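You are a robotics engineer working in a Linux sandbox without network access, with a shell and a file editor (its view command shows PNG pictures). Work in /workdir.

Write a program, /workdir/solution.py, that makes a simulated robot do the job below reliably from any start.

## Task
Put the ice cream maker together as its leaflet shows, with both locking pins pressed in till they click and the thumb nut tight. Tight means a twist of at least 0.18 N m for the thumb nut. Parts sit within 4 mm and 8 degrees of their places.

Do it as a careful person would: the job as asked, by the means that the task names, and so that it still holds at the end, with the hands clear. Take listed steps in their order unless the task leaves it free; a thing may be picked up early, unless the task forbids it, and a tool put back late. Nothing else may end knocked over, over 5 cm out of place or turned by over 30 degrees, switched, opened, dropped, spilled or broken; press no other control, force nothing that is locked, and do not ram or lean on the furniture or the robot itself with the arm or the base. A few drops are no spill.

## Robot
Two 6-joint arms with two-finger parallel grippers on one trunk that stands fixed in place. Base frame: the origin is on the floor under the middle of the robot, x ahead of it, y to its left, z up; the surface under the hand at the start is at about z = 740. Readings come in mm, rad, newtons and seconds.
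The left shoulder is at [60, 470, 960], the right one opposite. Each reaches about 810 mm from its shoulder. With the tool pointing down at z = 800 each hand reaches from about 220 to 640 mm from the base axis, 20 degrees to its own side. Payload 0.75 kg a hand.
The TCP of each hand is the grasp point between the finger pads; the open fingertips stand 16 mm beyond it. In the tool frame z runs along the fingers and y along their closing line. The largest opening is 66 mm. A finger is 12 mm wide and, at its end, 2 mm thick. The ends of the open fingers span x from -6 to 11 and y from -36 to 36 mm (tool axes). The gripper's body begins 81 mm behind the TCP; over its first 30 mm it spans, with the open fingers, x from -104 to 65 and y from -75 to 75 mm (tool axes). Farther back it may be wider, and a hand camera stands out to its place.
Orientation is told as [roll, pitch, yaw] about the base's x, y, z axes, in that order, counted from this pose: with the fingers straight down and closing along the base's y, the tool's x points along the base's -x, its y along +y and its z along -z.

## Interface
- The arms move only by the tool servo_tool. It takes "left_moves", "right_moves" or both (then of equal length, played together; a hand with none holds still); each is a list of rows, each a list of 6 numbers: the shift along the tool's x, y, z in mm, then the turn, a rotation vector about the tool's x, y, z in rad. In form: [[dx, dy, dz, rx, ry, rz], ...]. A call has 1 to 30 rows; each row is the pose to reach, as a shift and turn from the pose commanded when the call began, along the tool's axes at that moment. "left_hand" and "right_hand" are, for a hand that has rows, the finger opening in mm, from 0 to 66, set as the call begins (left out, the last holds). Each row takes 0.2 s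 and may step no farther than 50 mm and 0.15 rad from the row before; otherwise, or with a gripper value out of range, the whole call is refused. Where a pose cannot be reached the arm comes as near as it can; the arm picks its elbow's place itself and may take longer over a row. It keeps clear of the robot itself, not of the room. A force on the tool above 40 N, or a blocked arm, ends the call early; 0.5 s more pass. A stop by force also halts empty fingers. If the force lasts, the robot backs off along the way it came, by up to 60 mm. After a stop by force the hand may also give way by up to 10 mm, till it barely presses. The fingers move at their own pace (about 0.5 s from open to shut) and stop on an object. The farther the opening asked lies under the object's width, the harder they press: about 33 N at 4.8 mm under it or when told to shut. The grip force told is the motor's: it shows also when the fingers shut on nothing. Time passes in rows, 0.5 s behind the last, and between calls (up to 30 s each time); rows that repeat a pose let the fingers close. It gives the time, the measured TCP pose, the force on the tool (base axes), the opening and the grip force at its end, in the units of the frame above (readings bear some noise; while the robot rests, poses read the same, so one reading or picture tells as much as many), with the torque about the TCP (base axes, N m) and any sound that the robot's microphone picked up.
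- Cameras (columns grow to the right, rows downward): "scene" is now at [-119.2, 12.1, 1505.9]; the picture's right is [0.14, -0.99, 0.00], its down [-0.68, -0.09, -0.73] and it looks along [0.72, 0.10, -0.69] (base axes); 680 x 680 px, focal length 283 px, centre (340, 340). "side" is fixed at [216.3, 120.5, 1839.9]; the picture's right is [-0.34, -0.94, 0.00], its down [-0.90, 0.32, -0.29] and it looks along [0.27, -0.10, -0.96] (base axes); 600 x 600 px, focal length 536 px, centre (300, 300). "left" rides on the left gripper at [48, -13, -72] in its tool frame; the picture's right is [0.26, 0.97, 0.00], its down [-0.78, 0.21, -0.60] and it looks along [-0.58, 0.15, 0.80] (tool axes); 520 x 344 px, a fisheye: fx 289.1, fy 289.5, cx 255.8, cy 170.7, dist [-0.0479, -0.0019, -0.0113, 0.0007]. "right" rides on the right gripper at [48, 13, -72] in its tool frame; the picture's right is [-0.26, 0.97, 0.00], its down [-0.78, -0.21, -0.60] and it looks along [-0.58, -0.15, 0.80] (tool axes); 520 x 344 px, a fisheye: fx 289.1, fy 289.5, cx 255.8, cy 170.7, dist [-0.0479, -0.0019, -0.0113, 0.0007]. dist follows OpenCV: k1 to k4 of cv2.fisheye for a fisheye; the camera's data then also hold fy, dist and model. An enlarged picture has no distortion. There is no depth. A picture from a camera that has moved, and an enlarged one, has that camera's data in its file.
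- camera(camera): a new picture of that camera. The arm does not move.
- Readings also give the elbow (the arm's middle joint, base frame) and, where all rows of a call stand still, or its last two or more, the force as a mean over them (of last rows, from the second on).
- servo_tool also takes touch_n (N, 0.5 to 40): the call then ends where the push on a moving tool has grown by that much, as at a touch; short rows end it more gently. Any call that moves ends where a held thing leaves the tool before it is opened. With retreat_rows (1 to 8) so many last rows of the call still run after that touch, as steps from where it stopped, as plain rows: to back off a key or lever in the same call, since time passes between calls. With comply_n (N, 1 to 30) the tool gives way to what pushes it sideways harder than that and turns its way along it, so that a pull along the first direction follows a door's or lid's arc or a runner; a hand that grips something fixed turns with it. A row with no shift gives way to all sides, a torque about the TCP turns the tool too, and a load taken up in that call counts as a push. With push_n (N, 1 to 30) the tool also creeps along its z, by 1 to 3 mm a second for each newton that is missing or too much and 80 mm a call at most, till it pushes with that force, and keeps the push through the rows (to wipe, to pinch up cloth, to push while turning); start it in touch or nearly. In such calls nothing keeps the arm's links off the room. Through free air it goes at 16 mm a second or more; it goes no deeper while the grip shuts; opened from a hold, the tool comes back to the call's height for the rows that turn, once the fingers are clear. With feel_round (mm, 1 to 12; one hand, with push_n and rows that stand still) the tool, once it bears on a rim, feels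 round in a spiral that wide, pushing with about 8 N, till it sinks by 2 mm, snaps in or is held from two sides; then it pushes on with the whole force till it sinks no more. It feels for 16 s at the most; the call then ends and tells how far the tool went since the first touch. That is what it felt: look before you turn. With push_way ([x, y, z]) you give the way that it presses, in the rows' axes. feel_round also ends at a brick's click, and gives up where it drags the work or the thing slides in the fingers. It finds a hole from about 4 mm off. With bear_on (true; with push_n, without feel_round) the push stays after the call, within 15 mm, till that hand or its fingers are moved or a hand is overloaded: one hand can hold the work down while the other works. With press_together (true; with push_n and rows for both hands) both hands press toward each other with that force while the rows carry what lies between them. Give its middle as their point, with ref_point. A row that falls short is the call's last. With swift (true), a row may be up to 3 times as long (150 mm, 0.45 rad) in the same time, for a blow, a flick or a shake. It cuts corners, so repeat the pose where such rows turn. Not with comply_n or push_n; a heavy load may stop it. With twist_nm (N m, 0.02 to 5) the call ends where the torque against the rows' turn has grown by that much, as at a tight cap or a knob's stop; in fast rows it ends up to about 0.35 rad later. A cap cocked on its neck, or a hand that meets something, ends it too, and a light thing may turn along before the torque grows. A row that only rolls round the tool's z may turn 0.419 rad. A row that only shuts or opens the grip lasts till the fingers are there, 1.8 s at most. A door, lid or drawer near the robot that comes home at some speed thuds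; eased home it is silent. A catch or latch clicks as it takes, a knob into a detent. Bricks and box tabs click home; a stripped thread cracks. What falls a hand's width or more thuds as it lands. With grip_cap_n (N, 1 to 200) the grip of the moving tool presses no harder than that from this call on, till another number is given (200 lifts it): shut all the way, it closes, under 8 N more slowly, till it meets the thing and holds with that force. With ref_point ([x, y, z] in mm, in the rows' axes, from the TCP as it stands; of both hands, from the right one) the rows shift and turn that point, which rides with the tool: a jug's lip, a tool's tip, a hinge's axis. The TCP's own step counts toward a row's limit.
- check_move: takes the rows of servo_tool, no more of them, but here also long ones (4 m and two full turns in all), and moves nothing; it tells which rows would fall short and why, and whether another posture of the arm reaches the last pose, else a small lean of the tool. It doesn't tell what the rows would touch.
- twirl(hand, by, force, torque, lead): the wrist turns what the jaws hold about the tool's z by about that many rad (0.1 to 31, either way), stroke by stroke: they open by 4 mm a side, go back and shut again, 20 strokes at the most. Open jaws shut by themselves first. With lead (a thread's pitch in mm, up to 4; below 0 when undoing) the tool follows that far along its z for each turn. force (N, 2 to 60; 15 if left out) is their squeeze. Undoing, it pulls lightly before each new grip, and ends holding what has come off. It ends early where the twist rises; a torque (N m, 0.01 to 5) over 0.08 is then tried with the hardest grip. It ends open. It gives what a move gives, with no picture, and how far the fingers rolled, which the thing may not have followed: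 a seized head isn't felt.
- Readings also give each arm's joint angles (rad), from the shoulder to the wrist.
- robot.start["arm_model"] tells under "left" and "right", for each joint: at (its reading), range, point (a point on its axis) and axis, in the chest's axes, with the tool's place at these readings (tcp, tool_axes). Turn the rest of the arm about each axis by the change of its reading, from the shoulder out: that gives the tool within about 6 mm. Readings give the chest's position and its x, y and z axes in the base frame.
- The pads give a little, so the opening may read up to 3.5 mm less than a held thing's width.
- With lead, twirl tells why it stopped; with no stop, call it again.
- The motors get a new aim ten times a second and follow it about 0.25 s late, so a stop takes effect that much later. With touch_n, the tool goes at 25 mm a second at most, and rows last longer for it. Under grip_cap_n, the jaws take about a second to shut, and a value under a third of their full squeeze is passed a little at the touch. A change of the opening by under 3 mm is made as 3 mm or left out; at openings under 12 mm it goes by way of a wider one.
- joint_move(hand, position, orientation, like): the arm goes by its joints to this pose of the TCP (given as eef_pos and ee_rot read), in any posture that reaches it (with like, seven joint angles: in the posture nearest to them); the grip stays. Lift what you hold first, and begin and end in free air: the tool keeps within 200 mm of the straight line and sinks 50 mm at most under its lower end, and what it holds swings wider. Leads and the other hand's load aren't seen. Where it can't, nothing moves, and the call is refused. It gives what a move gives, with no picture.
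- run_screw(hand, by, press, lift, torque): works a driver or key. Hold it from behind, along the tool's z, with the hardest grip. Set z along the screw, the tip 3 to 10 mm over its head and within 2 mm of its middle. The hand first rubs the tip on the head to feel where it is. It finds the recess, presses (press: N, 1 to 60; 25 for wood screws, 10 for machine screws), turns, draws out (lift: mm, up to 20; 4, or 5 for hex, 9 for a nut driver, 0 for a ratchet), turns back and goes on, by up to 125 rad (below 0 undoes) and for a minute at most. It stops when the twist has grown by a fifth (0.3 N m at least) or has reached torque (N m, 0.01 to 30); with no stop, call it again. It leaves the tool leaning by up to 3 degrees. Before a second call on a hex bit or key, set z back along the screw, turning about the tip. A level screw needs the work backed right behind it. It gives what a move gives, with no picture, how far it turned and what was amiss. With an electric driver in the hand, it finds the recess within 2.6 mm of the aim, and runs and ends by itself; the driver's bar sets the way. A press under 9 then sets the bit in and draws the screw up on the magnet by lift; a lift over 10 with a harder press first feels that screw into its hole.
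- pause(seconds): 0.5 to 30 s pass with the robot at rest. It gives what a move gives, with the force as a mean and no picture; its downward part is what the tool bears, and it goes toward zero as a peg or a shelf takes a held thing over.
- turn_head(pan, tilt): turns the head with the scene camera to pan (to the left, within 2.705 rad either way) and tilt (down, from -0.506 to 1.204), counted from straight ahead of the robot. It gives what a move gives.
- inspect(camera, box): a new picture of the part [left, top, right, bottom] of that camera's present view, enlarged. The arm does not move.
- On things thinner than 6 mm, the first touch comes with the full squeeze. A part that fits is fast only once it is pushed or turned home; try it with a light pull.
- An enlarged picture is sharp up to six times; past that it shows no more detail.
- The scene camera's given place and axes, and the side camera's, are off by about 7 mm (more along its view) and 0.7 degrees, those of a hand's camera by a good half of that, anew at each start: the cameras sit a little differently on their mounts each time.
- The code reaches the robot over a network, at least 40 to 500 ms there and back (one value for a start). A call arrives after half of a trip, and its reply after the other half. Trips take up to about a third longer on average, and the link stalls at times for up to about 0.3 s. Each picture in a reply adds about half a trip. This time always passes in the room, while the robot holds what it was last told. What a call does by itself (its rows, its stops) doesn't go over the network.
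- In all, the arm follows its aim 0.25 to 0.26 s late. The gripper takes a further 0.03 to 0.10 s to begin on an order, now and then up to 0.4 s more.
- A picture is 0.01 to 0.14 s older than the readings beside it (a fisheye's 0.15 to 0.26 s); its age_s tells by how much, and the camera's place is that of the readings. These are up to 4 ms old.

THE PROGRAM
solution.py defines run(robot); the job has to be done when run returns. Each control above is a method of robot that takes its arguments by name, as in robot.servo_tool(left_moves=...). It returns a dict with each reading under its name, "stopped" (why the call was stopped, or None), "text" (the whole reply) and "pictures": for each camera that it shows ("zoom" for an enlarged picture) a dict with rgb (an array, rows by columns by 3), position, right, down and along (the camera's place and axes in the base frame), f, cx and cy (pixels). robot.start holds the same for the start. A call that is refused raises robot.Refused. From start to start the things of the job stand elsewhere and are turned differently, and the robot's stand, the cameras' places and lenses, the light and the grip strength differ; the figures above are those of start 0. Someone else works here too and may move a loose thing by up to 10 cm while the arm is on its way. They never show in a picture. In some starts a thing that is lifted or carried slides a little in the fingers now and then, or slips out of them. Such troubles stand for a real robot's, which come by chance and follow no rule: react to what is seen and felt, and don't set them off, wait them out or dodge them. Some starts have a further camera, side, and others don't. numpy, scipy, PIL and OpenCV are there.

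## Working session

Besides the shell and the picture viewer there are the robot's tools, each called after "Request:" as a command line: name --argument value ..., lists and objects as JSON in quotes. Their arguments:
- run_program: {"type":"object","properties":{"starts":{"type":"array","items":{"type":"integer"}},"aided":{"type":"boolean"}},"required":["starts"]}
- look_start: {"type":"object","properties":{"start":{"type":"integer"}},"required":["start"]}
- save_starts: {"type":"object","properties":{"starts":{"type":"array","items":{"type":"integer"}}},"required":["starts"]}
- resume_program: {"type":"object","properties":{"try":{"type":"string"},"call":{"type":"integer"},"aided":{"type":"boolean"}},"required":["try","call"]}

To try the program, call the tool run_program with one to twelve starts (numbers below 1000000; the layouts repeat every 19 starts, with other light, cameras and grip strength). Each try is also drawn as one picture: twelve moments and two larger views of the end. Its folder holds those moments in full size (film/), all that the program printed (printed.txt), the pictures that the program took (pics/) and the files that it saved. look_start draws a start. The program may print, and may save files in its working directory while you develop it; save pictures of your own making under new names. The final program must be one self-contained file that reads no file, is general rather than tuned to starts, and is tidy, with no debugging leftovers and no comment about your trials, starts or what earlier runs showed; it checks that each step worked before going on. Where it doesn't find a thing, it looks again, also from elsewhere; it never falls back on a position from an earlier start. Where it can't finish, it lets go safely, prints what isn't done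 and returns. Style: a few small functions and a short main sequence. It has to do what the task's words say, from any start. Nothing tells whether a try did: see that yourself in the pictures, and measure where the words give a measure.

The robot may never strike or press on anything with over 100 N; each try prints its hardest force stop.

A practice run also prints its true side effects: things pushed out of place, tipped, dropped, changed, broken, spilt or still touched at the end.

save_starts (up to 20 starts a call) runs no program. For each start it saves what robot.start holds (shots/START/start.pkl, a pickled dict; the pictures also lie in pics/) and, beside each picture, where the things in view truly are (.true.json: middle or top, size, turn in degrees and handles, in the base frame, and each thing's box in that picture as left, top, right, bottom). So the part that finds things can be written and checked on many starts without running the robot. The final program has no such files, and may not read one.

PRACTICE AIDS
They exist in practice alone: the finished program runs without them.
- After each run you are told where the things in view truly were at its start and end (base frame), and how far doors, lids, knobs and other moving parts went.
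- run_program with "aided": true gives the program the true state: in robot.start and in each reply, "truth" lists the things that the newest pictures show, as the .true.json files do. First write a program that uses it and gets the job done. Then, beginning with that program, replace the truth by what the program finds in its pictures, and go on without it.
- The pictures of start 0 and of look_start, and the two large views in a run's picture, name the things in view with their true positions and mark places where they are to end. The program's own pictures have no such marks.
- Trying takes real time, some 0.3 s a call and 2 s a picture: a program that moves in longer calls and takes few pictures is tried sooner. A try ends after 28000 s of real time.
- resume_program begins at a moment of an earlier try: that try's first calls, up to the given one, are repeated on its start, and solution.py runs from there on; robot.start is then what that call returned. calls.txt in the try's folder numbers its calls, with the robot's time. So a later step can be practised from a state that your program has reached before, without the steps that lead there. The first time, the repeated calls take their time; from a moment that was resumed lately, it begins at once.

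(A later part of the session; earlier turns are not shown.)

```bash
cd /workdir; cat src/c_pictures.py src/d_belief.py
```

```text
# ---------------------------------------------------------------- pictures

DIRECTIONS = 12


def ramp(value, start, end):
    return np.clip((value - start) / (end - start), 0, 1)


def colour_maps(rgb):
    r, g, b = np.moveaxis(cv2.GaussianBlur(rgb.astype(np.float32) + 5, (0, 0), 1), 2, 0)
    return {"blue": ramp(b / r, 1.2, 1.6),
            "red": ramp(g / r, 0.66, 0.54) * ramp(b / g, 0.6, 0.8),
            "grey": ramp(b / r, 0.68, 0.82) * ramp(b / r, 1.6, 1.35),
            "black": ramp(r, 110, 80) * ramp(b / r, 0.6, 0.8) * ramp(g / r, 1.45, 1.25),
            "brass": ramp((g - b) / (abs(r - b) + 3), 0.5, 0.68) * ramp(b / r, 0.62, 0.45) * ramp(g / r, 1.15, 1.05)}


def edge_distances(image):
    """For each direction, how far each pixel is from an edge that faces that way."""
    dx, dy = (cv2.Sobel(image, cv2.CV_32F, *order) / 8 for order in ((1, 0), (0, 1)))
    facing = np.arctan2(2 * (dx * dy).sum(2), (dx * dx - dy * dy).sum(2)) / 2
    strength = 1000 * np.sqrt((dx * dx + dy * dy).sum(2))
    edges = cv2.Canny(*[(strength * f(facing)).astype(np.int16) for f in (np.cos, np.sin)], 130, 260, L2gradient=True)
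    others = [(edges == 0) | (np.cos(2 * facing - angle) < np.cos(32 * DEG)) for angle in circle(DIRECTIONS)]
    return np.array([cv2.distanceTransform(other.astype(np.uint8), cv2.DIST_L2, 3) for other in others])


def given_pose(picture):
    pose = shift(*picture["position"])
    axes = np.transpose([picture["right"], picture["down"], picture["along"]])
    pose[:3, :3] = Rotation.from_matrix(axes).as_matrix()
    return pose


def outline(edges, poses):
    """Edge points and tangents as a camera sees them at these poses, and which face the camera."""
    point, tangent, face_a, face_b, radius = np.split(edges, [3, 6, 9, 12], 1)
    eye = inv(poses)[..., :3, 3]
    front_a, front_b = (eye @ face.T > (point * face).sum(1) for face in (face_a, face_b))
    rounded = radius[:, 0] > 0
    out = np.cross(tangent[rounded], eye[..., None, :] - point[rounded])
    near = np.minimum(radius[rounded] / norm(out, axis=-1, keepdims=True), 1)
    out, toward = unit(out), unit(np.cross(out, tangent[rounded]))
    out *= np.sign((out * (face_a + face_b)[rounded]).sum(-1, keepdims=True))
    points = at(poses, point)
    points[..., rounded, :] += along(poses, (out * np.sqrt(1 - near ** 2) + toward * near) * radius[rounded])
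    return points, along(poses, tangent), np.where(rounded, front_a != front_b, front_a | front_b)


def climb(score, poses, steps, rounds=6):
    """The best pose that a random search finds, from these poses on; steps draws changes."""
    for k in range(rounds):
        best = poses[np.argsort(-score(poses, 0.7 ** k))[:max(4, len(poses) // 30)]]
        changes = exp(steps(20 * len(best)) * 0.75 ** k)
        poses = np.concatenate([best, np.repeat(best, 20, 0) @ changes])
    scores = score(poses, 0.7 ** rounds)
    return poses[scores.argmax()], scores.max()


class View:
    """An enlarged picture. Points and poses in its methods are in the camera's own axes."""

    def __init__(self, picture, camera):
        self.camera, self.rgb = camera, picture["rgb"]
        self.focus, self.centre = picture["f"], np.array([picture["cx"], picture["cy"]]) - 0.5
        self.size = np.array(self.rgb.shape[1::-1])
        self.image = cv2.GaussianBlur(np.sqrt(self.rgb.astype(np.float32) + 4), (0, 0), 1)
        self.distances, self.blockers = edge_distances(self.image), []

    @property
    def pose(self):
        return self.camera.pose

    def pixels(self, points):
        """Where points show, and whether that is within the picture."""
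        pixels = points[..., :2] / np.maximum(points[..., 2:], 1) * self.focus + self.centre
        clipped = np.clip(pixels, 3, self.size - 4)
        return clipped, (clipped == pixels).all(-1) & (points[..., Z] > 15)

    def directions(self, points, tangents):
        depth = np.maximum(points[..., 2:], 1)
        return (tangents[..., :2] - points[..., :2] / depth * tangents[..., 2:]) * self.focus / depth

    def hidden(self, points, blockers):
        hidden = np.zeros(len(points), bool)
        for shape, pose in blockers:
            hidden |= shape.hides(inv(pose)[:3, 3], at(inv(pose), points))
        return hidden

    def visible_edges(self, shape, pose, blockers, most):
        """Edge rows that show, about 5 pixels apart or else thinned to the given number."""
        points, tangents, shown = outline(shape.edges, pose)
        crowding = shape.rank / (norm(self.directions(points, tangents), axis=1) * EDGE_STEP / 5 + 1e-9)
        rows = np.flatnonzero(shown & (crowding < 1) & self.pixels(points)[1])
        rows = rows[np.argsort(crowding[rows])][:4 * most]
        points = points[rows]
        hidden = self.hidden(points, [(shape, pose)]) | self.hidden(points - 3 * unit(points), blockers)
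        return shape.edges[rows[~hidden][:most]]

    def agreement(self, edges, poses, blur):
        """How well each edge point lies on an edge of the picture, whether it shows, and where."""
        points, tangents, shown = outline(edges, poses)
        pixels, inside = self.pixels(points)
        way = self.directions(points, tangents)
        facing = np.rint(np.arctan2(way[..., 0], -way[..., 1]) * DIRECTIONS / np.pi).astype(int) % DIRECTIONS
        column, row = np.moveaxis(np.rint(pixels).astype(int), -1, 0)
        return 1 / (1 + (self.distances[facing, row, column] / blur) ** 2), shown & inside, points

    def nearest_edges(self, pixels, normals, reach):
        """The offset along each normal to the likeliest edge, and a weight for it."""
        offsets = np.arange(-2 * np.ceil(reach) - 2, 2 * np.ceil(reach) + 3)
        profile = 0
        for side in (-2, 0, 2):
            grid = (pixels + side * normals[:, ::-1] * [-1, 1])[:, None] + offsets[:, None] * normals[:, None]
            profile += cv2.remap(self.image, grid.astype(np.float32), None, cv2.INTER_LINEAR, None, cv2.BORDER_REPLICATE)
        slope, offsets = norm(profile[:, 2:] - profile[:, :-2], axis=2) / 6, offsets[2:-2]
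        before, here, after = slope[:, :-2], slope[:, 1:-1], slope[:, 2:]
        weights = ((here >= before) & (here > after)) * here ** 2 / (here ** 2 + 0.2 ** 2)
        best = np.arange(len(pixels)), np.argmax(weights * np.exp(-0.5 * (offsets / reach) ** 2), 1)
        bend = np.minimum((before - 2 * here + after)[best], -1e-6)
        return offsets[best[1]] + np.clip(0.5 * (before - after)[best] / bend, -0.5, 0.5), weights[best]

    def search(self, edges, pose, cover):
        """The pose, likely under this covariance, at which the edges agree best with the picture."""
        def draw(count):
            return rng.multivariate_normal(np.zeros(6), cover, count, method="eigh", check_valid="ignore")

        def score(poses, scale):
            agree, shown, _ = self.agreement(edges, poses, max(1.5, blur * scale))
            changes = inv(pose) @ poses
            changes = np.c_[changes[:, :3, 3], Rotation.from_matrix(changes[:, :3, :3]).as_rotvec()]
            return (agree * shown).mean(1) - 0.006 * (changes @ sureness * changes).sum(1)

        sureness = inv(cover)
        scatter = self.pixels(at(pose @ exp(draw(30)), edges[:, :3]))[0].std(0).mean()
        blur, count = np.clip(scatter / 3, 1.5, 8), int(np.clip(300 * scatter, 300, 4000))
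        return climb(score, pose @ exp(1.3 * draw(count)), lambda n: 0.4 * draw(n))[0]

    def fit(self, shape, expected, cover, blockers):
        """A shape's pose near the expected one: pose, information matrix and vector, and quality.

        The quality is the share of its edge points that lie on edges; None if too few would show.
        """
        edges = self.visible_edges(shape, expected, blockers, 120)
        if len(edges) < 20:
            return expected, None, None, None
        pose = self.search(edges, expected, cover)
        for reach in (3, 2, 1.5, 1.5, 1.2):
            edges = self.visible_edges(shape, pose, blockers, 400) if reach >= 2 else edges
            if len(edges) < 15:
                return expected, None, None, 0
            points, tangents, _ = outline(edges, pose)
            normals = unit(self.directions(points, tangents))[:, ::-1] * [-1, 1]
            offsets, found = self.nearest_edges(self.pixels(points)[0], normals, reach)
            pull = np.c_[normals, -(normals * points[:, :2]).sum(1) / points[:, Z]] * self.focus / points[:, 2:]
            slopes = np.c_[pull, np.cross(points, pull)] @ adjoint(pose)
            weights = found / (1 + (offsets / reach) ** 2) ** 2 / (0.6 + len(edges) / 150)
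            matrix, vector, last = slopes.T * weights @ slopes, slopes.T @ (weights * offsets), pose
            pose = pose @ exp(np.linalg.solve(matrix + inv(cover), vector + inv(cover) @ log(inv(pose) @ expected)))
        tolerance = max(1.2, 0.3 * self.focus / norm(pose[:3, 3]))
        return last, matrix, vector, np.mean((found > 0.25) & (abs(offsets) < tolerance))


# ---------------------------------------------------------------- what is known

class Belief:
    """The joint covariance of all estimates."""

    def __init__(self):
        self.cover, self.estimates = np.zeros((0, 0)), []

    def enrol(self, estimate, deviations):
        old = len(self.cover)
        self.cover = np.pad(self.cover, (0, len(deviations)))
        self.cover[old:, old:] = np.diag(np.square(deviations))
        self.estimates.append(estimate)
        return slice(old, len(self.cover))

    def relation(self, body, camera):
        """A body's pose in another's axes, and how it changes with the estimates."""
        return inv(camera.pose) @ body.pose, adjoint(inv(body.pose)) @ (body.slopes() - camera.slopes())

    def update(self, body, camera, seen, matrix, vector):
        """Takes in a measured pose of a body, given with its information matrix and vector."""
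        centred = adjoint(shift(*body.shape.middle))
        model_error = centred @ np.diag(spread(0.1, 0.1) ** 2) @ centred.T
        matrix, vector = (np.linalg.solve(np.eye(6) + matrix @ model_error, x) for x in (matrix, vector))
        done = np.zeros(len(self.cover))
        for _ in range(3):
            expected, slopes = self.relation(body, camera)
            gain = self.cover @ slopes.T @ inv(np.eye(6) + matrix @ slopes @ self.cover @ slopes.T)
            step = gain @ (vector + matrix @ (slopes @ done - log(inv(seen) @ expected))) - done
            for estimate in self.estimates:
                estimate.correct(step[estimate.slot])
            done += step
        self.cover -= gain @ matrix @ slopes @ self.cover
        self.cover = (self.cover + self.cover.T) / 2


class Body:
    """A part, hand or camera, with an uncertain pose on its parent (None is the room)."""

    def __init__(self, belief, name, shape=None, parent=None, local=EYE, deviations=np.zeros(6)):
        self.belief, self.name, self.shape, self.parent, self.local = belief, name, shape, parent, local
        self.slot = belief.enrol(self, deviations)

    @property
    def pose(self):
        return self.parent.pose @ self.local if self.parent else self.local

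    def slopes(self):
        """How the pose changes with the estimates, in the room's axes."""
        slopes = self.parent.slopes() if self.parent else np.zeros((6, len(self.belief.cover)))
        slopes[:, self.slot] += adjoint(self.pose)
        return slopes

    def correct(self, change):
        self.local = self.local @ exp(change)

    def doubt(self, deviations, about=None):
        """The covariance of an unseen move that is given along the axes of the pose `about`."""
        mapping = np.eye(6) if about is None else adjoint(inv(self.pose) @ about)
        return mapping * np.square(deviations) @ mapping.T

    def loosen(self, deviations, about=None):
        self.belief.cover[self.slot, self.slot] += self.doubt(deviations, about)

    def fade(self, share):
        self.belief.cover[self.slot] *= share
        self.belief.cover[:, self.slot] *= share

    def put(self, pose, parent, deviations, about=None):
        """Starts afresh at this pose."""
        self.parent, self.local = parent, inv(parent.pose) @ pose if parent else pose
        self.fade(0)
        self.loosen(deviations, about)

    def attach(self, parent):
        """From now on it moves with this parent."""
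        pose, slopes = self.pose, self.slopes() - (parent.slopes() if parent else 0)
        mapping = np.eye(len(self.belief.cover))
        mapping[self.slot] = adjoint(inv(pose)) @ slopes
        self.belief.cover = mapping @ self.belief.cover @ mapping.T
        self.parent, self.local = parent, inv(parent.pose) @ pose if parent else pose
```

```bash
cd /workdir; cat src/e_arm.py src/f_bench.py
```

```text
# ---------------------------------------------------------------- arms

UPPER, LOWER, WRIST, BEND = 305.85, 300, 199.8, 0.19596
LOWEST = np.array([-2.2, -1.7, 0.5, -2.3, 0.3, -2.95])
HIGHEST = np.array([2.2, 1.2, 2.8, 2.3, 2.1, 2.95])
DOWN = turn(Y, np.pi)
SAG = np.array([0, 0.02, 0.3, 0, 0, 0]) * DEG
LAGS = np.array([[-0.19, -0.2, -0.26, -0.2, -0.3, -0.2], [0.19, 1.8, 0.75, 0.3, 0.58, 0.33]]) * DEG
STIFFNESS = 1000 * np.array([70, 110, 190, 100, 90, 10])


def orientation(angles):
    return exp(np.r_[0, 0, 0, Rotation.from_euler("xyz", angles).as_rotvec()]) @ DOWN


def strain(joints):
    """A cost for joint angles near their limits, and a prohibitive one beyond them."""
    room = np.minimum(joints - LOWEST, HIGHEST - joints)
    return (np.exp(-np.maximum(room, 0) / [0.1, 0.1, 0.25, 0.3, 0.2, 0.1]) + 100 * (room < 0)).sum(-1)


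def line(start, end, step):
    """Poses on the straight way to the end, at most this far apart."""
    change = log(inv(start) @ end)
    count = int(max(norm(change[:3]), 250 * norm(change[3:])) / step) + 1
    return start @ exp(np.outer(np.arange(1, count + 1) / count, change))


class Arm:
    """One arm: its kinematics with the estimated errors of its joints, and its moves."""

    def __init__(self, robot, belief, name):
        self.robot, self.belief, self.name = robot, belief, name
        self.side = 1 if name == "left" else -1
        self.shoulder = shift(60, 470 * self.side, 960)
        self.errors = np.r_[np.zeros(6), SAG]
        self.slot = belief.enrol(self, np.array([1, 1, 1.5, 2, 2, 2.5, 0, 0.05, 0.1, 0.3, 0.3, 0]) * DEG)
        self.hand = Body(belief, name, PALM, self)
        self.fingers = [Body(belief, "finger", shape, self.hand) for shape in FINGERS]
        self.joints, self.lags, self.command, self.load = np.zeros(6), LAGS.copy(), None, None
        self.read(robot.start)
        self.mount = inv(self.chain(self.joints)[-1]) @ given_pose(robot.start["pictures"][name])
        self.camera = Body(belief, name, None, self.hand, self.mount, spread(3.5, 0.35))

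    def chain(self, joints):
        """The poses of the six joints and of the tool."""
        base, lift, elbow, twist, wrist, roll = np.moveaxis(joints, -1, 0)
        poses = [self.shoulder @ turn(Z, base)]
        for step in (turn(Y, lift + BEND), shift(z=UPPER) @ turn(Y, elbow - BEND), shift(z=LOWER) @ turn(Z, twist),
                     turn(Y, wrist), turn(Z, roll), shift(z=WRIST)):
            poses.append(poses[-1] @ step)
        return np.array(poses)

    def solve(self, poses):
        """The joint angles for tool poses; those out of reach get a stretched elbow."""
        wrist = at(inv(self.shoulder) @ poses, [0, 0, -WRIST])
        x, y, z = np.moveaxis(wrist, -1, 0)
        elbow = np.arccos(np.clip((x * x + y * y + z * z - UPPER ** 2 - LOWER ** 2) / (2 * UPPER * LOWER), -1, 1))
        lift = np.arctan2(np.hypot(x, y), z) - np.arctan2(LOWER * np.sin(elbow), UPPER + LOWER * np.cos(elbow))
        base = np.arctan2(y, x)
        rest = turn(Y, -lift - elbow) @ turn(Z, -base) @ poses
        return np.stack([base, lift - BEND, elbow + BEND, np.arctan2(rest[..., Y, Z], rest[..., X, Z]),
                         np.arccos(np.clip(rest[..., Z, Z], -1, 1)), np.arctan2(rest[..., Z, Y], -rest[..., Z, X])], -1)

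    def axes(self, joints):
        """For each joint, the small change of the tool's pose that turning it makes."""
        poses = self.chain(joints)[:6]
        axes = poses[range(6), :3, [Z, Y, Y, Z, Y, Z]]
        return np.c_[np.cross(poses[:, :3, 3], axes), axes].T

    def torques(self, joints):
        """Roughly what the arm's weight puts on each joint, in N m."""
        poses, axes = self.chain(joints), self.axes(joints)
        masses = ((2, 0.8, poses[2, :3, 3]), (3, 0.6, poses[3, :3, 3]), (6, 0.65, at(poses[6], [0, 0, -105])))
        return sum(-0.00981 * kg * (np.arange(6) < carriers) * (axes[Z] + np.cross(axes[3:].T, place)[:, Z])
                   for carriers, kg, place in masses)

    def error(self, joints):
        return self.errors[:6] + self.errors[6:] * self.torques(joints)

    @property
    def pose(self):
        return self.chain(self.joints + self.error(self.joints))[-1]

    def slopes(self):
        slopes, axes = np.zeros((6, len(self.belief.cover))), self.axes(self.joints + self.error(self.joints))
        slopes[:, self.slot] = np.c_[axes, axes * self.torques(self.joints)]
        return slopes

    def correct(self, change):
        self.errors = self.errors + change

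    def read(self, reply):
        """Takes in the readings after a move. What the joints' errors leave unexplained changes with it."""
        joints = self.solve(shift(*reply[self.name + "_eef_pos"]) @ orientation(reply[self.name + "_ee_rot"]))
        share = np.exp(-norm(joints - self.joints) / 0.6 - 0.03)
        self.hand.local = exp(share * log(self.hand.local))
        self.hand.fade(share)
        self.hand.loosen(spread(0.7, 0.15) * np.sqrt(1 - share ** 2))
        self.joints, self.opening = joints, reply[self.name + "_gripper_width"]
        for side, finger in zip((-1, 1), self.fingers):
            finger.put(self.hand.pose @ shift(y=side * self.opening / 2), self.hand, spread(0.25, 0.1))

    def blockers(self):
        return [(body.shape, body.pose) for body in [self.hand] + self.fingers] + [(FOREARM, self.chain(self.joints)[3])]

    def subdivide(self, path, mm, rad):
        """The path of joint angles, filled in so that no step of the tool is over these."""
        tools, finer = self.chain(path)[-1], [path[0]]
        for start, end, step in zip(path, path[1:], inv(tools[:-1]) @ tools[1:]):
            count = int(max(norm(step[:3, 3]) / mm, norm(log(step)[3:]) / rad, abs(end - start).max() / 0.2)) + 1
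            finer.extend(np.linspace(start, end, count + 1)[1:])
        return path if len(finer) == len(path) else self.subdivide(np.array(finer), 1.1 * mm, 1.1 * rad)

    def call(self, control, **arguments):
        reply = getattr(self.robot, control)(**arguments)
        self.read(reply)
        return reply

    def send(self, commands, opening=None, **options):
        """Commands these joint angles in turn, as rows of the tool."""
        commands = self.subdivide(np.vstack([self.command, commands]), 40, 0.12)[1:]
        if opening is not None:
            options[self.name + "_hand"] = float(opening)
        while len(commands):
            rows = np.array([log(pose) for pose in inv(self.chain(self.command)[-1]) @ self.chain(commands[:30])[-1]])
            count = 1 + np.argmax(np.r_[norm(np.diff(rows[:, 3:], axis=0), axis=1), 1] > 0.149)
            reply = self.call("servo_tool", **{self.name + "_moves": rows[:count].tolist()}, **options)
            self.command, commands = self.joints if reply["stopped"] else commands[count - 1], commands[count:]
            if reply["stopped"]:
                raise Trouble(f"the {self.name} arm stopped: {reply['stopped']}")
        return reply

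    def move(self, path, opening=None, learn=0.6):
        """Takes the joints along a path. Each is commanded ahead by the lag that friction gives it,
        and left slack at the end. In free air, a share of what they miss by is learnt as lag."""
        slack, half = self.lags.mean(0), (self.lags[0] - self.lags[1]) / 2
        reached, way, commands = self.joints, np.zeros(6), []
        for joints in path:
            moves = abs(joints - reached) > 0.03 * DEG
            way = np.where(moves, np.sign(joints - reached), way)
            if not commands and len(path) > 1:
                commands.append(reached - slack - way * half)
            reached = np.where(moves, joints, reached)
            commands.append(reached - slack - way * half)
        reply = self.send(commands + commands[-1:] * 2 + [reached - slack], opening)
        shares = np.where([way > 0, way < 0], 1, 0.6) * abs(way)
        self.lags += learn * shares * np.clip(self.joints - reached, -2 * DEG, 2 * DEG)
        return reply

    def joints_for(self, pose):
        """The readings at which the hand truly has this pose."""
        joints = self.solve(pose @ inv(self.hand.local))
        return joints - self.error(joints)

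    def go(self, pose, step=12, opening=None, learn=0.4):
        return self.move([self.joints_for(each) for each in line(self.hand.pose, pose, step)], opening, learn)

    def grip(self, opening):
        return self.send([self.command] * 3, opening)

    def press(self, point, force):
        """Presses straight down at a point for a moment: each joint is commanded beyond by what it gives way."""
        axes = self.axes(self.joints)
        gives = -force * (axes[Z] + np.cross(axes[3:].T, point)[:, Z]) / STIFFNESS
        slack = self.joints - self.lags.mean(0)
        return self.send([slack + share * gives for share in (0.3, 0.6, 0.8, 1, 1, 1, 1, 1)])

    def rest_pose(self):
        return shift(300, 560 * self.side, 1080) @ DOWN

    def reset(self):
        """Goes to rest by the joints, which also makes the commanded pose known."""
        pose = self.rest_pose()
        self.call("joint_move", hand=self.name, position=pose[:3, 3].tolist(), orientation=[0, 0, 0])
        self.command, self.lags = self.solve(pose), LAGS.copy()


# ---------------------------------------------------------------- finding things

GOOD_FIT = 0.5
PAD = shift(3, 0, 10)
LENS = [0.0007, -0.0113, -0.0019, -0.0479, 1]
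WIDE = [100, 0, 420, 240]
UPRIGHT = [(0, 0)]
TILTS = {BAR: [(0, 3), (0, 15)], PIN: [(105, 6), (90, 10), (0, 8)], NUT: [(0, 2), (0, 25)]}
NAMES = {TUB: "tub", CAN: "can", PACK: "ice pack", DASHER: "dasher", LID: "lid", BAR: "cross bar", PIN: "locking pin",
         CRANK: "crank", NUT: "thumb nut", PACK_TRAY: "tray", CAN_TRAY: "tray"}
ON_TABLE = (TUB, PACK_TRAY, CAN_TRAY)


def lift_of(shape):
    """How far over the table a shape's lowest point may lie."""
    return 0 if shape in ON_TABLE else 16 if shape is BAR else 7


def resting_poses(shape, places):
    """Random poses in which a shape may lie with its middle over these places."""
    tilts = TILTS.get(shape, UPRIGHT)
    mean, deviation = np.transpose(tilts)[:, rng.integers(len(tilts), size=1000)]
    yaw, spin = rng.uniform(-np.pi, np.pi, 1000), rng.choice(circle(4), 1000)
    poses = turn(Z, yaw) @ turn(X, rng.normal(mean, deviation) * DEG) @ turn(Z, spin) @ shift(*-shape.middle)
    poses[:, Z, 3] -= at(poses, shape.skin)[..., Z].min(1)
    poses = np.resize(poses, (len(places), 4, 4))
    poses[:, :3, 3] += np.c_[places, TABLE + rng.uniform(-1, lift_of(shape) + 1, len(places))]
    return poses


class Evidence:
    """What one view tells for or against poses of a shape, leaving out what known things cover."""

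    def __init__(self, view, shape, known):
        self.view, self.shape, self.into_view = view, shape, inv(view.pose)
        self.edges = shape.edges[np.argsort(shape.rank)[:150]]
        self.blockers = view.blockers + [(part.shape, self.into_view @ part.pose) for part in known]
        grid = np.mgrid[2:view.size[Y]:4, 2:view.size[X]:4][::-1]
        rays = np.c_[(grid.reshape(2, -1).T - view.centre) / view.focus, np.ones(grid[0].size)]
        reach = (view.pose[Z, 3] - TABLE - 13) / np.maximum(-along(view.pose, rays)[:, 2:], 0.1)
        covered = view.hidden(rays * reach, self.blockers).reshape(grid[0].shape)
        self.free = cv2.dilate(cv2.resize(covered.astype(np.uint8), view.size), np.ones((5, 5))) == 0
        self.clutter = cv2.blur((1 / (1 + (view.distances / 2) ** 2)).mean(0), (41, 41))
        if shape.colour:
            colour = colour_maps(view.rgb)[shape.colour] * self.free
            size = int(3 * shape.radius * view.focus / np.median(reach))
            self.colour = colour - cv2.blur(colour, (size, size))

    def lookup(self, points):
        pixels, inside = self.view.pixels(points)
        column, row = np.moveaxis(np.rint(pixels).astype(int), -1, 0)
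        return (row, column), inside & self.free[row, column]

    def of_colour(self, poses):
        if not self.shape.colour:
            return 0
        where, free = self.lookup(at(self.into_view @ poses, self.shape.spots))
        return ((self.colour[where] - 0.3) * free).mean(1)

    def of_edges(self, poses, blur, count=150):
        agree, shown, points = self.view.agreement(self.edges[:count], self.into_view @ poses, blur)
        where, free = self.lookup(points)
        chance = 0.15 + self.clutter[where] * np.sqrt(blur / 2)
        return ((agree - chance) * shown * free).sum(1) / np.maximum(shown.sum(1), 0.4 * count)

    def of_fit(self, pose):
        """Up to 1 if the shape fits here, and below 0 if it does not; less if little of it shows."""
        pose = self.into_view @ pose
        quality = self.view.fit(self.shape, pose, np.diag(spread(1.5, 2) ** 2), self.blockers)[-1]
        if quality is None:
            return 0
        shown = self.lookup(outline(self.edges, pose)[0])[1].mean()
        return (quality - 0.55) / 0.45 * min(1, 0.2 + 1.3 * shown)


def detect(views, shape, known):
    """The pose of a shape that these views speak for most, and how much they do."""
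    evidence = [Evidence(view, shape, known) for view in views]
    lift, swing = lift_of(shape), 180 / shape.radius
    step = spread([4, 4, 3], [swing * (shape in TILTS)] * 2 + [swing])

    def likeliest(places, count):
        poses = resting_poses(shape, places)
        hints = sum(each.of_colour(poses) if shape.colour else each.of_edges(poses, 10, 30) for each in evidence)
        return poses[np.argsort(-hints)[:count]]

    def score(poses, scale):
        middles, lowest = at(poses, shape.middle), at(poses, shape.skin[::5])[..., Z].min(1)
        clash = sum(np.maximum(0, 2 - part.shape.distance(at(inv(part.pose), middles))) for part in known)
        clash += np.maximum(0, abs(lowest - TABLE - lift / 2) - lift / 2 - (10 if shape in ON_TABLE + (PIN,) else 3))
        return sum(0.6 * each.of_colour(poses) + each.of_edges(poses, max(2, 8 * scale)) for each in evidence) - 0.05 * clash

    def steps(count):
        return rng.normal(size=(count, 6)) * step @ adjoint(shift(*shape.middle)).T

    places = rng.uniform([180, -620], [700, 620], (100000, 2))
    seen = [view.pixels(at(inv(view.pose), np.c_[places, np.full(len(places), TABLE)]))[1] for view in views]
    places = at(likeliest(places[np.any(seen, 0)], 5000), shape.middle)[:, :2]
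    results = []
    while len(places) and len(results) < 8 and not any(support > 0.4 * len(views) for _, support in results):
        pose, value = climb(score, likeliest(rng.normal(places[0], 12, (12000, 2)), 1500), steps, 8)
        results.append((pose, (value + sum(each.of_fit(pose) for each in evidence)) / 2))
        places = places[norm(places - places[0], axis=1) > 25]
    return max(results, key=lambda result: result[1])


# ---------------------------------------------------------------- the work place

ROOM = Shape([block([0, -900, 600], [1000, 900, TABLE], lines="", grain=2000),
              block([-300, -600, 600], [165, 600, 835], lines="", grain=2000),
              block([725, -330, 600], [1000, 330, 1005], lines="", grain=2000)])
BASE = Shape([tube(75, -130, 60, lines="")])
RAISE = np.array([0, -1, 0, 0, 0.8, 0])


def gripper_points(opening):
    """Points on the gripper, and the room to leave round each: the more, the farther from the tips."""
    points = np.vstack([PALM.skin] + [finger.skin + [0, side * opening / 2, 0] for side, finger in zip((-1, 1), FINGERS)])
    return points, 0.07 * (TIP[0] - points[:, Z])


class Bench:
    """The robot and the things in front of it."""

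    def __init__(self, robot):
        self.robot, self.belief, self.parts = robot, Belief(), []
        self.arms = [Arm(robot, self.belief, name) for name in ("left", "right")]
        self.scene = Body(self.belief, "scene", None, None, given_pose(robot.start["pictures"]["scene"]), spread(7, 0.7))

    def window(self, camera, points):
        """The box in a camera's picture that holds these points."""
        lens, points = self.robot.start["pictures"][camera.name], at(inv(camera.pose), points)
        angle = np.arctan2(norm(points[:, :2], axis=1), points[:, Z]).clip(0, 1.2)
        radius = angle * np.polyval(LENS, angle ** 2) if "dist" in lens else np.tan(angle)
        pixels = unit(points[:, :2]) * radius[:, None] * lens["f"] + [lens["cx"], lens["cy"]]
        size = np.array(lens["rgb"].shape[1::-1])
        half = np.clip(np.ptp(pixels, axis=0).max() / 2 + 5, size[X] / 12, 125 if "dist" in lens else 300)
        middle = np.clip((pixels.min(0) + pixels.max(0)) / 2, half, size - half)
        return np.r_[middle - half, middle + half].astype(int).tolist()

    def look(self, camera, points=None, keep=False):
        """A view of these points, or a wide one. One to keep stays of use after the camera has moved."""
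        box = WIDE if points is None else self.window(camera, points)
        picture = self.robot.inspect(camera=camera.name, box=box)["pictures"]["zoom"]
        for arm in self.arms:
            if camera is arm.camera:
                arm.joints = arm.solve(given_pose(picture) @ inv(arm.mount))
        if keep:
            camera = Body(self.belief, camera.name, parent=camera)
            camera.attach(None)
        view = View(picture, camera)
        view.blockers = [(shape, inv(view.pose) @ pose) for arm in self.arms for shape, pose in arm.blockers()
                         if shape in FINGERS or arm.name != camera.name]
        return view

    def track(self, view, body, slip=None):
        """Corrects the estimates by where the view shows a body. Gives the quality of the fit.

        A slip is an unseen move, as for Body.loosen, that is allowed for if it explains the view better.
        """
        expected, slopes = self.belief.relation(body, view.camera)
        cover = slopes @ self.belief.cover @ slopes.T + np.diag(spread(0.2, 0.2) ** 2)
        others = [(part.shape, inv(view.pose) @ part.pose) for part in self.parts if part is not body]
        others += [blocker for blocker in view.blockers if blocker[0] is not body.shape]
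        *fit, quality = view.fit(body.shape, expected, cover, others)
        if slip and quality is not None and quality < 0.8:
            *wider, better = view.fit(body.shape, expected, cover + body.doubt(*slip), others)
            if better > max(quality + 0.12, GOOD_FIT + 0.1):
                fit, quality = wider, better
                body.loosen(*slip)
        if quality and quality > GOOD_FIT:
            self.belief.update(body, view.camera, *fit)
        return quality

    def slip(self, part):
        """How a part may move unseen: in the fingers, on the table, or where it sits."""
        for arm in self.arms:
            if part is arm.load:
                return spread([4, 1, 4], [2, 8, 2]), arm.hand.pose @ PAD
        if part.shape in ON_TABLE:
            return spread([8, 8, 0], [0, 0, 4]), part.pose
        return spread(3, [3, 3, 8]), shift(*at(part.pose, part.shape.middle))

    def watch(self, cameras, parts, points, doubt=0.1):
        """Looks at these points and corrects the parts' poses. Gives each part's best fit."""
        slips = [self.slip(part) for part in parts]
        for part, (deviations, about) in zip(parts, slips):
            part.loosen(doubt * deviations, about)
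        views = [self.look(camera, points) for camera in cameras]
        return np.max([[self.track(view, *each) or 0 for each in zip(parts, slips)] for view in views], 0)

    def find(self, shape, views):
        """Adds a part of this shape that the views show and that is not known yet; None if there is none."""
        pose, support = detect(views, shape, self.parts)
        if support < 0.15 * len(views) + (0 if shape in ON_TABLE else 0.1):
            return None
        part = Body(self.belief, NAMES[shape], shape)
        self.lay(part, pose)
        self.parts.append(part)
        for view in views:
            self.track(view, part)
        return part

    def lay(self, part, pose):
        """Takes a part to lie at about this pose."""
        tilt = 8 if part.shape in TILTS else 0.2
        if part.shape in ON_TABLE:
            pose = shift(*pose[:2, 3], TABLE) @ turn(Z, np.arctan2(pose[Y, X], pose[X, X]))
        deviations = spread([10, 10, 0.3] if part.shape in ON_TABLE else 4, [tilt, tilt, 4])
        part.put(pose, None, deviations, shift(*at(pose, part.shape.middle)))

    def clearance(self, poses, points, margins, skip=None):
        """For each pose, the least room that these points have, riding on it, beyond their margins."""
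        points = at(poses, points)
        room = ROOM.distance(points)
        things = [(part.shape, part.pose) for part in self.parts if part is not skip]
        for shape, pose in things + [(BASE, arm.shoulder) for arm in self.arms]:
            local = at(inv(pose), points)
            near = ((local > shape.low - 25) & (local < shape.high + 25)).all(-1)
            room[near] = np.minimum(room[near], shape.distance(local[near]))
        return (room - margins).min(-1)

    def travel(self, arm, pose, opening=None):
        """Takes the hand to a pose by the joints, raised on the way as far as need be."""
        points, margins = gripper_points(max(arm.opening, opening or 0))
        if arm.load:
            points = np.vstack([points, at(arm.load.local, arm.load.shape.skin)])
            margins = np.r_[margins, np.zeros(len(arm.load.shape.skin))]
        start, end, best = arm.joints, arm.joints_for(pose), (np.inf, None)
        for up, down in sorted(itertools.product((0, 0.1, 0.2, 0.35, 0.55), repeat=2), key=sum):
            if up + down >= best[0]:
                break
            path = arm.subdivide(np.array([start, start + up * RAISE, end + down * RAISE, end]), 36, 0.11)
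            hands = arm.chain(np.array([(path[:-1] + path[1:]) / 2, path[1:]]) + arm.error(end))[-1].reshape(-1, 4, 4)
            wanted = np.min([norm(hands[:, :3, 3] - place[:3, 3], axis=1) for place in (arm.hand.pose, pose)], 0) / 4
            lack = np.maximum(0, np.minimum(wanted, 18) - self.clearance(hands, points, margins, arm.load))
            best = min(best, (up + down + 0.1 * lack.max(), path[1:]), key=lambda option: option[0])
        arm.move(best[1], opening, 0.7)

    def park(self, arm):
        if norm(arm.hand.pose[:3, 3] - arm.rest_pose()[:3, 3]) > 50:
            self.travel(arm, arm.rest_pose())

    def survey(self, arm, target, heading, distance):
        """A wide view of a point from as straight above as the arm can, the hand turned to this heading."""
        poses = exp(rng.normal(size=(3000, 6)) * spread(0, [22, 22, 6])) @ turn(Z, heading) @ DOWN
        rays = along(poses @ arm.mount, unit(np.array([0, -0.3, 1])))
        poses[:, :3, 3] = target - distance * rays - at(poses, arm.mount[:3, 3])
        costs = strain(arm.solve(poses)) + 4 * rays[:, Z] + np.maximum(0, 985 - poses[:, Z, 3]) / 5
        self.travel(arm, poses[np.argmin(costs + np.maximum(0, poses[:, X, 3] - 580) / 10)], 66)
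        view = self.look(arm.camera, keep=True)
        for part in self.parts:
            if part.shape in ON_TABLE:
                self.track(view, part)
        return view
```

```bash
cd /workdir; cat src/g_steps.py src/h_job.py
```

```text
# ---------------------------------------------------------------- taking hold

STAND_OFF = 50


class Grasp:
    """A way to hold a part: the hand's pose on it, its width there, the play for the open fingers, a cost."""

    def __init__(self, pose, width, play, cost):
        self.pose, self.width, self.opening, self.cost = pose, width, min(66, width + 2 * play), cost


def grasps(point, width, yaws, pitches=range(-40, 41, 8), plays=(8, 4), cost=0):
    """The grasps at a point, turned about the part's axis and leaning about the closing line."""
    return [Grasp(turn(Z, yaw) @ shift(*point) @ turn(Y, pitch * DEG) @ turn(Z, flip) @ DOWN @ inv(PAD),
                  width, play, cost + (pitch / max(*pitches, 1)) ** 2 + 2 / play)
            for yaw in yaws for pitch in pitches for flip in circle(2) for play in plays]


GRASPS = {
    TUB: grasps([HOLE_X, 0, 143], 47, circle(2), plays=[9]),
    CAN: grasps([0, 34.8, 100], 2.4, circle(24), plays=[8]),
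    PACK: grasps([0, 0, 114], 20, [0]) + grasps([0, 0, 112], 46, [np.pi / 2], cost=0.5),
    DASHER: grasps([0, 0, 132], 11.6, circle(24) / 2, plays=[9]),
    LID: grasps([0, 0, 17.5], 30, circle(12) / 2, plays=[8]),
    BAR: grasps([0, 0, 8.5], 34.8, [0]),
    PIN: grasps([0, 0, 33.5], 20.6, circle(36) / 2, range(-100, 101, 10), (5, 2.5)),
    CRANK: grasps([8, 0, 8.5], 19.4, [0]),
    NUT: grasps([0, 0, 13], 26.8, circle(24) / 2, [0], (7, 3.5)),
}
for each in GRASPS[NUT]:
    each.pose = each.pose @ shift(PAD[X, 3])


def tightness(room):
    """A cost for little room."""
    return 2 * np.exp(-np.maximum(room, 0) / 2) + 5 * np.maximum(-room, 0)


def reach_costs(arm, hands, rise):
    """What it costs the arm to bring the hand to these poses along its axis, and up or down by rise."""
    poses = hands, hands @ shift(z=-STAND_OFF), shift(z=rise) @ hands
    return np.max([strain(arm.solve(each) - arm.errors[:6]) for each in poses], 0)


def room_cost(bench, hand, opening, rise, skip):
    poses = np.array([hand, hand @ shift(z=-12), hand @ shift(z=-30), shift(z=rise) @ hand])
    return tightness(bench.clearance(poses, *gripper_points(opening), skip).min())


def plan(bench, arm, part, goals, rise, options=None):
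    """The cheapest grasp of a part and goal pose for it, and their cost."""
    options = options or GRASPS[part.shape]
    poses = np.array([grasp.pose for grasp in options])
    takes, puts = part.pose @ poses, goals[:, None] @ poses
    blindness = 8 * np.maximum(0, -(poses @ arm.mount)[:, Z, Z] - 0.82)
    costs = reach_costs(arm, takes, 40) + [grasp.cost for grasp in options] + blindness + reach_costs(arm, puts, rise)
    costs += 0.05 * abs(arm.solve(puts)[..., 5] - arm.solve(takes)[:, 5])
    checked = set()
    while True:
        goal, k = np.unravel_index(costs.argmin(), costs.shape)
        if (goal, k) in checked or costs[goal, k] > 100:
            return costs[goal, k], options[k], goals[goal]
        if k in checked:
            costs[goal, k] += room_cost(bench, puts[goal, k], options[k].width + 8, rise, part)
        else:
            costs[:, k] += room_cost(bench, takes[k], options[k].opening, 40, None)
        checked.add((goal, k) if k in checked else k)


def around(point, radius):
    return np.asarray(point) + radius * np.r_[np.eye(3), -np.eye(3)]


def sees(bench, arm, part, radius):
    """Whether the hand's camera shows the part about where it is thought to be."""
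    points = np.r_[at(part.pose, part.shape.skin), around(at(part.pose, part.shape.middle), radius)]
    return bench.watch([arm.camera], [part], points, 0.25)[0] > GOOD_FIT


def take(bench, arm, part, grasp):
    """Closes the hand on a part."""
    bench.travel(arm, part.pose @ grasp.pose @ shift(z=-STAND_OFF), grasp.opening)
    if not sees(bench, arm, part, 45):
        raise Trouble(f"the {part.name} is not where it was")
    arm.go(part.pose @ grasp.pose @ shift(z=-22))
    if not sees(bench, arm, part, 30):
        raise Trouble(f"the {part.name} has moved")
    for _ in range(4):
        arm.go(part.pose @ grasp.pose, 7)
        if norm(log(inv(arm.hand.pose) @ part.pose @ grasp.pose)[:3]) < 1.8:
            break
    arm.grip(0)
    if not grasp.width - 5 < arm.opening < grasp.width + 3:
        raise Trouble(f"the {part.name} is not in the hand")
    part.attach(arm.hand)
    part.loosen(spread(1.5, 3), arm.hand.pose @ PAD)
    arm.load, arm.unloaded_lags = part, arm.lags.copy()


def let_go(arm, parent):
    """Opens the hand and draws it back; what it held now rests on the parent."""
    part, arm.load, arm.lags = arm.load, None, arm.unloaded_lags
    part.attach(parent)
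    arm.go(arm.hand.pose, opening=min(66, arm.opening + 10), learn=0)
    arm.go(arm.hand.pose @ shift(z=-STAND_OFF))


# ---------------------------------------------------------------- fitting in

class Insertion:
    """Brings the held part straight down to its seat, a pose on a base."""

    def __init__(self, bench, arm, base, goal):
        self.bench, self.arm, self.part, self.base, self.seat = bench, arm, arm.load, base, inv(base.pose) @ goal

    def hand_at(self, height):
        return self.base.pose @ shift(z=height) @ self.seat @ inv(self.part.local)

    def miss(self):
        """How far the part is from its seat: sideways and in height."""
        x, y, z = (inv(self.base.pose @ self.seat) @ self.part.pose)[:3, 3]
        return np.hypot(x, y), z

    def look(self, doubt=0.1):
        parts = list(dict.fromkeys([self.bench.parts[0], self.base, self.part]))
        points = np.r_[at(self.part.pose, self.part.shape.skin), around(self.part.pose[:3, 3], 55)]
        fits = self.bench.watch([self.arm.camera, self.bench.scene], parts, points, doubt)
        for part, fit in zip(parts, fits):
            if fit < GOOD_FIT and part in (parts[0], parts[-1]):
                raise Trouble(f"the {part.name} is not where it should be")

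    def hover(self, height):
        self.bench.travel(self.arm, self.hand_at(height))
        self.look(0.3)

    def aim(self, height, play):
        for _ in range(5):
            if self.miss()[0] < play and abs(self.miss()[1] - height) < 2.5:
                break
            self.arm.go(self.hand_at(height), 8)

    def sink(self, end, push=7):
        """Goes down in short steps, unless the part bears on something. Tells whether it got to this height."""
        height = self.miss()[1]
        while end < self.miss()[1] < height + push:
            height -= 3
            self.arm.go(self.hand_at(height), learn=0)
        return self.miss()[1] <= end

    def enter(self, gate, play, depth=4):
        """Gets the part past a height at which it meets a rim."""
        for attempt in range(8):
            if attempt or self.miss()[1] > gate + 8:
                self.arm.go(self.hand_at(gate + 5), 8, learn=0 if attempt else 0.4)
                self.look()
            self.aim(gate + 3, play)
            if self.sink(gate - depth):
                return
        raise Trouble(f"the {self.part.name} does not go in")

    def settle(self):
        """Lowers the part till it rests, and lets go."""
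        if self.miss()[1] > 8:
            self.arm.go(self.hand_at(5), 5, learn=0)
        self.sink(-4, 4)
        let_go(self.arm, self.base)
        self.look(0.4)


# ---------------------------------------------------------------- the job

ROUND, SQUARE = turn(Z, circle(24)), turn(Z, circle(4))
CAN_FLOOR = FLOOR + 3


def region(y_from, y_to):
    return [[x, y, z] for x, z in ((210, TABLE), (680, TABLE), (680, TABLE + 150)) for y in (y_from, y_to)]


def take_stock(bench):
    """Finds the tub, the trays and the parts, and on the way learns the errors of arms and cameras."""
    for arm in bench.arms:
        arm.reset()
    tub = bench.find(TUB, [bench.look(bench.scene, region(-180, 200))])
    middle = tub.pose[Y, 3]
    for arm, tray, shapes in zip(bench.arms, (PACK_TRAY, CAN_TRAY), ([BAR] + [PACK] * 4 + [NUT, PIN, PIN], [CAN, LID, CRANK, DASHER])):
        views = [bench.look(bench.scene, region(middle + 90 * arm.side, middle + 480 * arm.side))]
        first = bench.survey(arm, at(tub.pose, [0, 0, 70]), -0.8 * arm.side, 300)
        for finger in arm.fingers:
            bench.track(first, finger)
        tray = bench.find(tray, views) or bench.find(tray, [bench.survey(arm, [450, middle + 280 * arm.side, TABLE], 0, 400)])
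        for heading, ahead in ((-1.4, -60), (1.0, 0), (-0.3, 100)):
            views.append(bench.survey(arm, tray.pose[:3, 3] + [ahead, 0, 20], heading * arm.side, 370))
        bench.park(arm)
        for shape in shapes:
            bench.find(shape, views)
    return tub


def arm_for(bench, part):
    return min(bench.arms, key=lambda arm: norm(part.pose[:3, 3] - arm.shoulder[:3, 3]))


def search(bench, shape, place):
    """Looks for a loose part round a place, from several sides."""
    arm = min(bench.arms, key=lambda arm: norm(place - arm.shoulder[:3, 3]))
    for each in bench.arms:
        bench.park(each)
    views = [bench.look(bench.scene, around(place, 190))]
    for heading in (-1.2, 0.8, -0.2, -2):
        views.append(bench.survey(arm, place, heading * arm.side, 330))
        part = len(views) > 2 and bench.find(shape, views)
        if part:
            return part
    raise Trouble(f"no {NAMES[shape]} is to be seen")


def fetch(bench, shape, goals, rise):
    """Takes up a loose part of this shape. Gives the arm, and the one of the goals that suits its hold."""
    place = np.array([450, -250 if shape in (CAN, LID, CRANK, DASHER) else 280, TABLE])
    for attempt in range(4):
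        loose = [part for part in bench.parts if part.shape is shape and part.parent is None]
        part = max(loose, key=lambda part: part.pose[X, 3]) if loose else search(bench, shape, place)
        arm = arm_for(bench, part)
        for other in bench.arms:
            if other is not arm:
                bench.park(other)
        cost, grasp, goal = plan(bench, arm, part, goals, rise)
        try:
            take(bench, arm, part, grasp)
            arm.go(shift(z=rise / 3 + 10) @ arm.hand.pose, learn=0.8)
            return arm, goal
        except Trouble:
            place = np.r_[part.pose[:2, 3], TABLE]
            bench.parts.remove(part)
            arm.load = None
            arm.go(arm.hand.pose, opening=grasp.opening, learn=0)
            arm.go(arm.hand.pose @ shift(z=-STAND_OFF))
    raise Trouble(f"the {NAMES[shape]} could not be taken")


def draw_near(bench, tub):
    """Slides the tub by a bracket to where both hands reach over it, keeping clear of the other things."""
    ends = np.array([shift(x, y) for x in range(300, 400, 15) for y in range(-90, 91, 15)])
    ends = ends @ shift(*-tub.pose[:2, 3]) @ tub.pose
    skin = TUB.skin[(TUB.skin[:, Z] > 5) & (norm(TUB.skin[:, :2], axis=1) > 85)]
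    rooms = np.array([bench.clearance(line(tub.pose, end, 15)[1:] @ shift(z=5), skin, 0, tub).min(initial=25) for end in ends])
    reaches = np.max([norm((ends - arm.shoulder)[:, :2, 3], axis=1) for arm in bench.arms], 0)
    goal = ends[np.argmin(reaches / 20 + tightness(rooms / 3))]
    (_, grasp, _), arm = min(((plan(bench, arm, tub, goal[None], 0), arm) for arm in bench.arms), key=lambda option: option[0][0])
    take(bench, arm, tub, grasp)
    arm.go(goal @ inv(tub.local), 8, learn=0)
    let_go(arm, None)
    bench.lay(tub, tub.pose)
    bench.watch([arm.camera, bench.scene], [tub], at(tub.pose, TUB.skin))


def start_insertion(bench, shape, base, seats, height):
    arm, goal = fetch(bench, shape, base.pose @ seats, height)
    job = Insertion(bench, arm, base, goal)
    job.hover(height)
    return job


def fit_can(bench, tub):
    job = start_insertion(bench, CAN, tub, shift(z=FLOOR) @ ROUND, 125)
    job.enter(71, 2.5)
    job.enter(29.5, 1)
    job.settle()
    return job.part


def fit_pack(bench, tub):
    packs = [part.local[:3, 3] for part in bench.parts if part.shape is PACK and part.parent is tub]
    free = np.array([pocket for pocket in POCKETS if all(norm(pack - pocket[:3, 3]) > 40 for pack in packs)])
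    job = start_insertion(bench, PACK, tub, (shift(z=FLOOR) @ free[:, None] @ ENDS).reshape(-1, 4, 4), 125)
    job.enter(71, 1.2, 8)
    job.settle()


def fit_dasher(bench, tub):
    job = start_insertion(bench, DASHER, tub, shift(z=CAN_FLOOR) @ SQUARE, 130)
    job.enter(111, 0.8)
    job.enter(26.5, 1)
    job.settle()
    return job.part


def over_shaft(bench, shape, tub, dasher, seats, plays):
    """Threads a part over the dasher's shaft; from then on it aims for its seat on the tub."""
    arm, goal = fetch(bench, shape, tub.pose @ seats, 210 - seats[0, Z, 3])
    seat = inv(tub.pose) @ goal
    level = seat[Z, 3] - CAN_FLOOR
    job = Insertion(bench, arm, dasher, shift(*at(dasher.pose, [0, 0, level]) - goal[:3, 3]) @ goal)
    job.hover(190 - level)
    for gate, play in zip((171, 159.4, 149.4), plays):
        job.enter(gate - level, play)
    return Insertion(bench, arm, tub, tub.pose @ seat)


def fit_lid(bench, tub, dasher):
    job = over_shaft(bench, LID, tub, dasher, shift(z=FLOOR + 108.5) @ ROUND, (2, 1, 0.8))
    job.enter(5.5, 0.7, 3.5)
    job.settle()


def fit_bar(bench, tub, dasher):
    job = over_shaft(bench, BAR, tub, dasher, shift(z=SEAT) @ ENDS, (2, 0.8, 0.6))
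    job.enter(7.7, 0.8)
    job.settle()
    return job.part


def fit_pin(bench, tub):
    pins = [part.local[:3, 3] for part in bench.parts if part.shape is PIN and part.parent is tub]
    holes = np.array([hole for hole in ENDS @ shift(HOLE_X, 0, SEAT - 14.4) if all(norm(pin - hole[:3, 3]) > 40 for pin in pins)])
    job = start_insertion(bench, PIN, tub, (holes[:, None] @ ROUND).reshape(-1, 4, 4), 50)
    job.enter(26.1, 1)
    job.enter(14.4, 0.8)
    job.settle()
    return job


def fit_crank(bench, dasher):
    job = start_insertion(bench, CRANK, dasher, shift(z=149.4) @ SQUARE, 45)
    job.enter(21.6, 1.2)
    job.enter(10, 0.5)
    job.settle()
    return job.part
```

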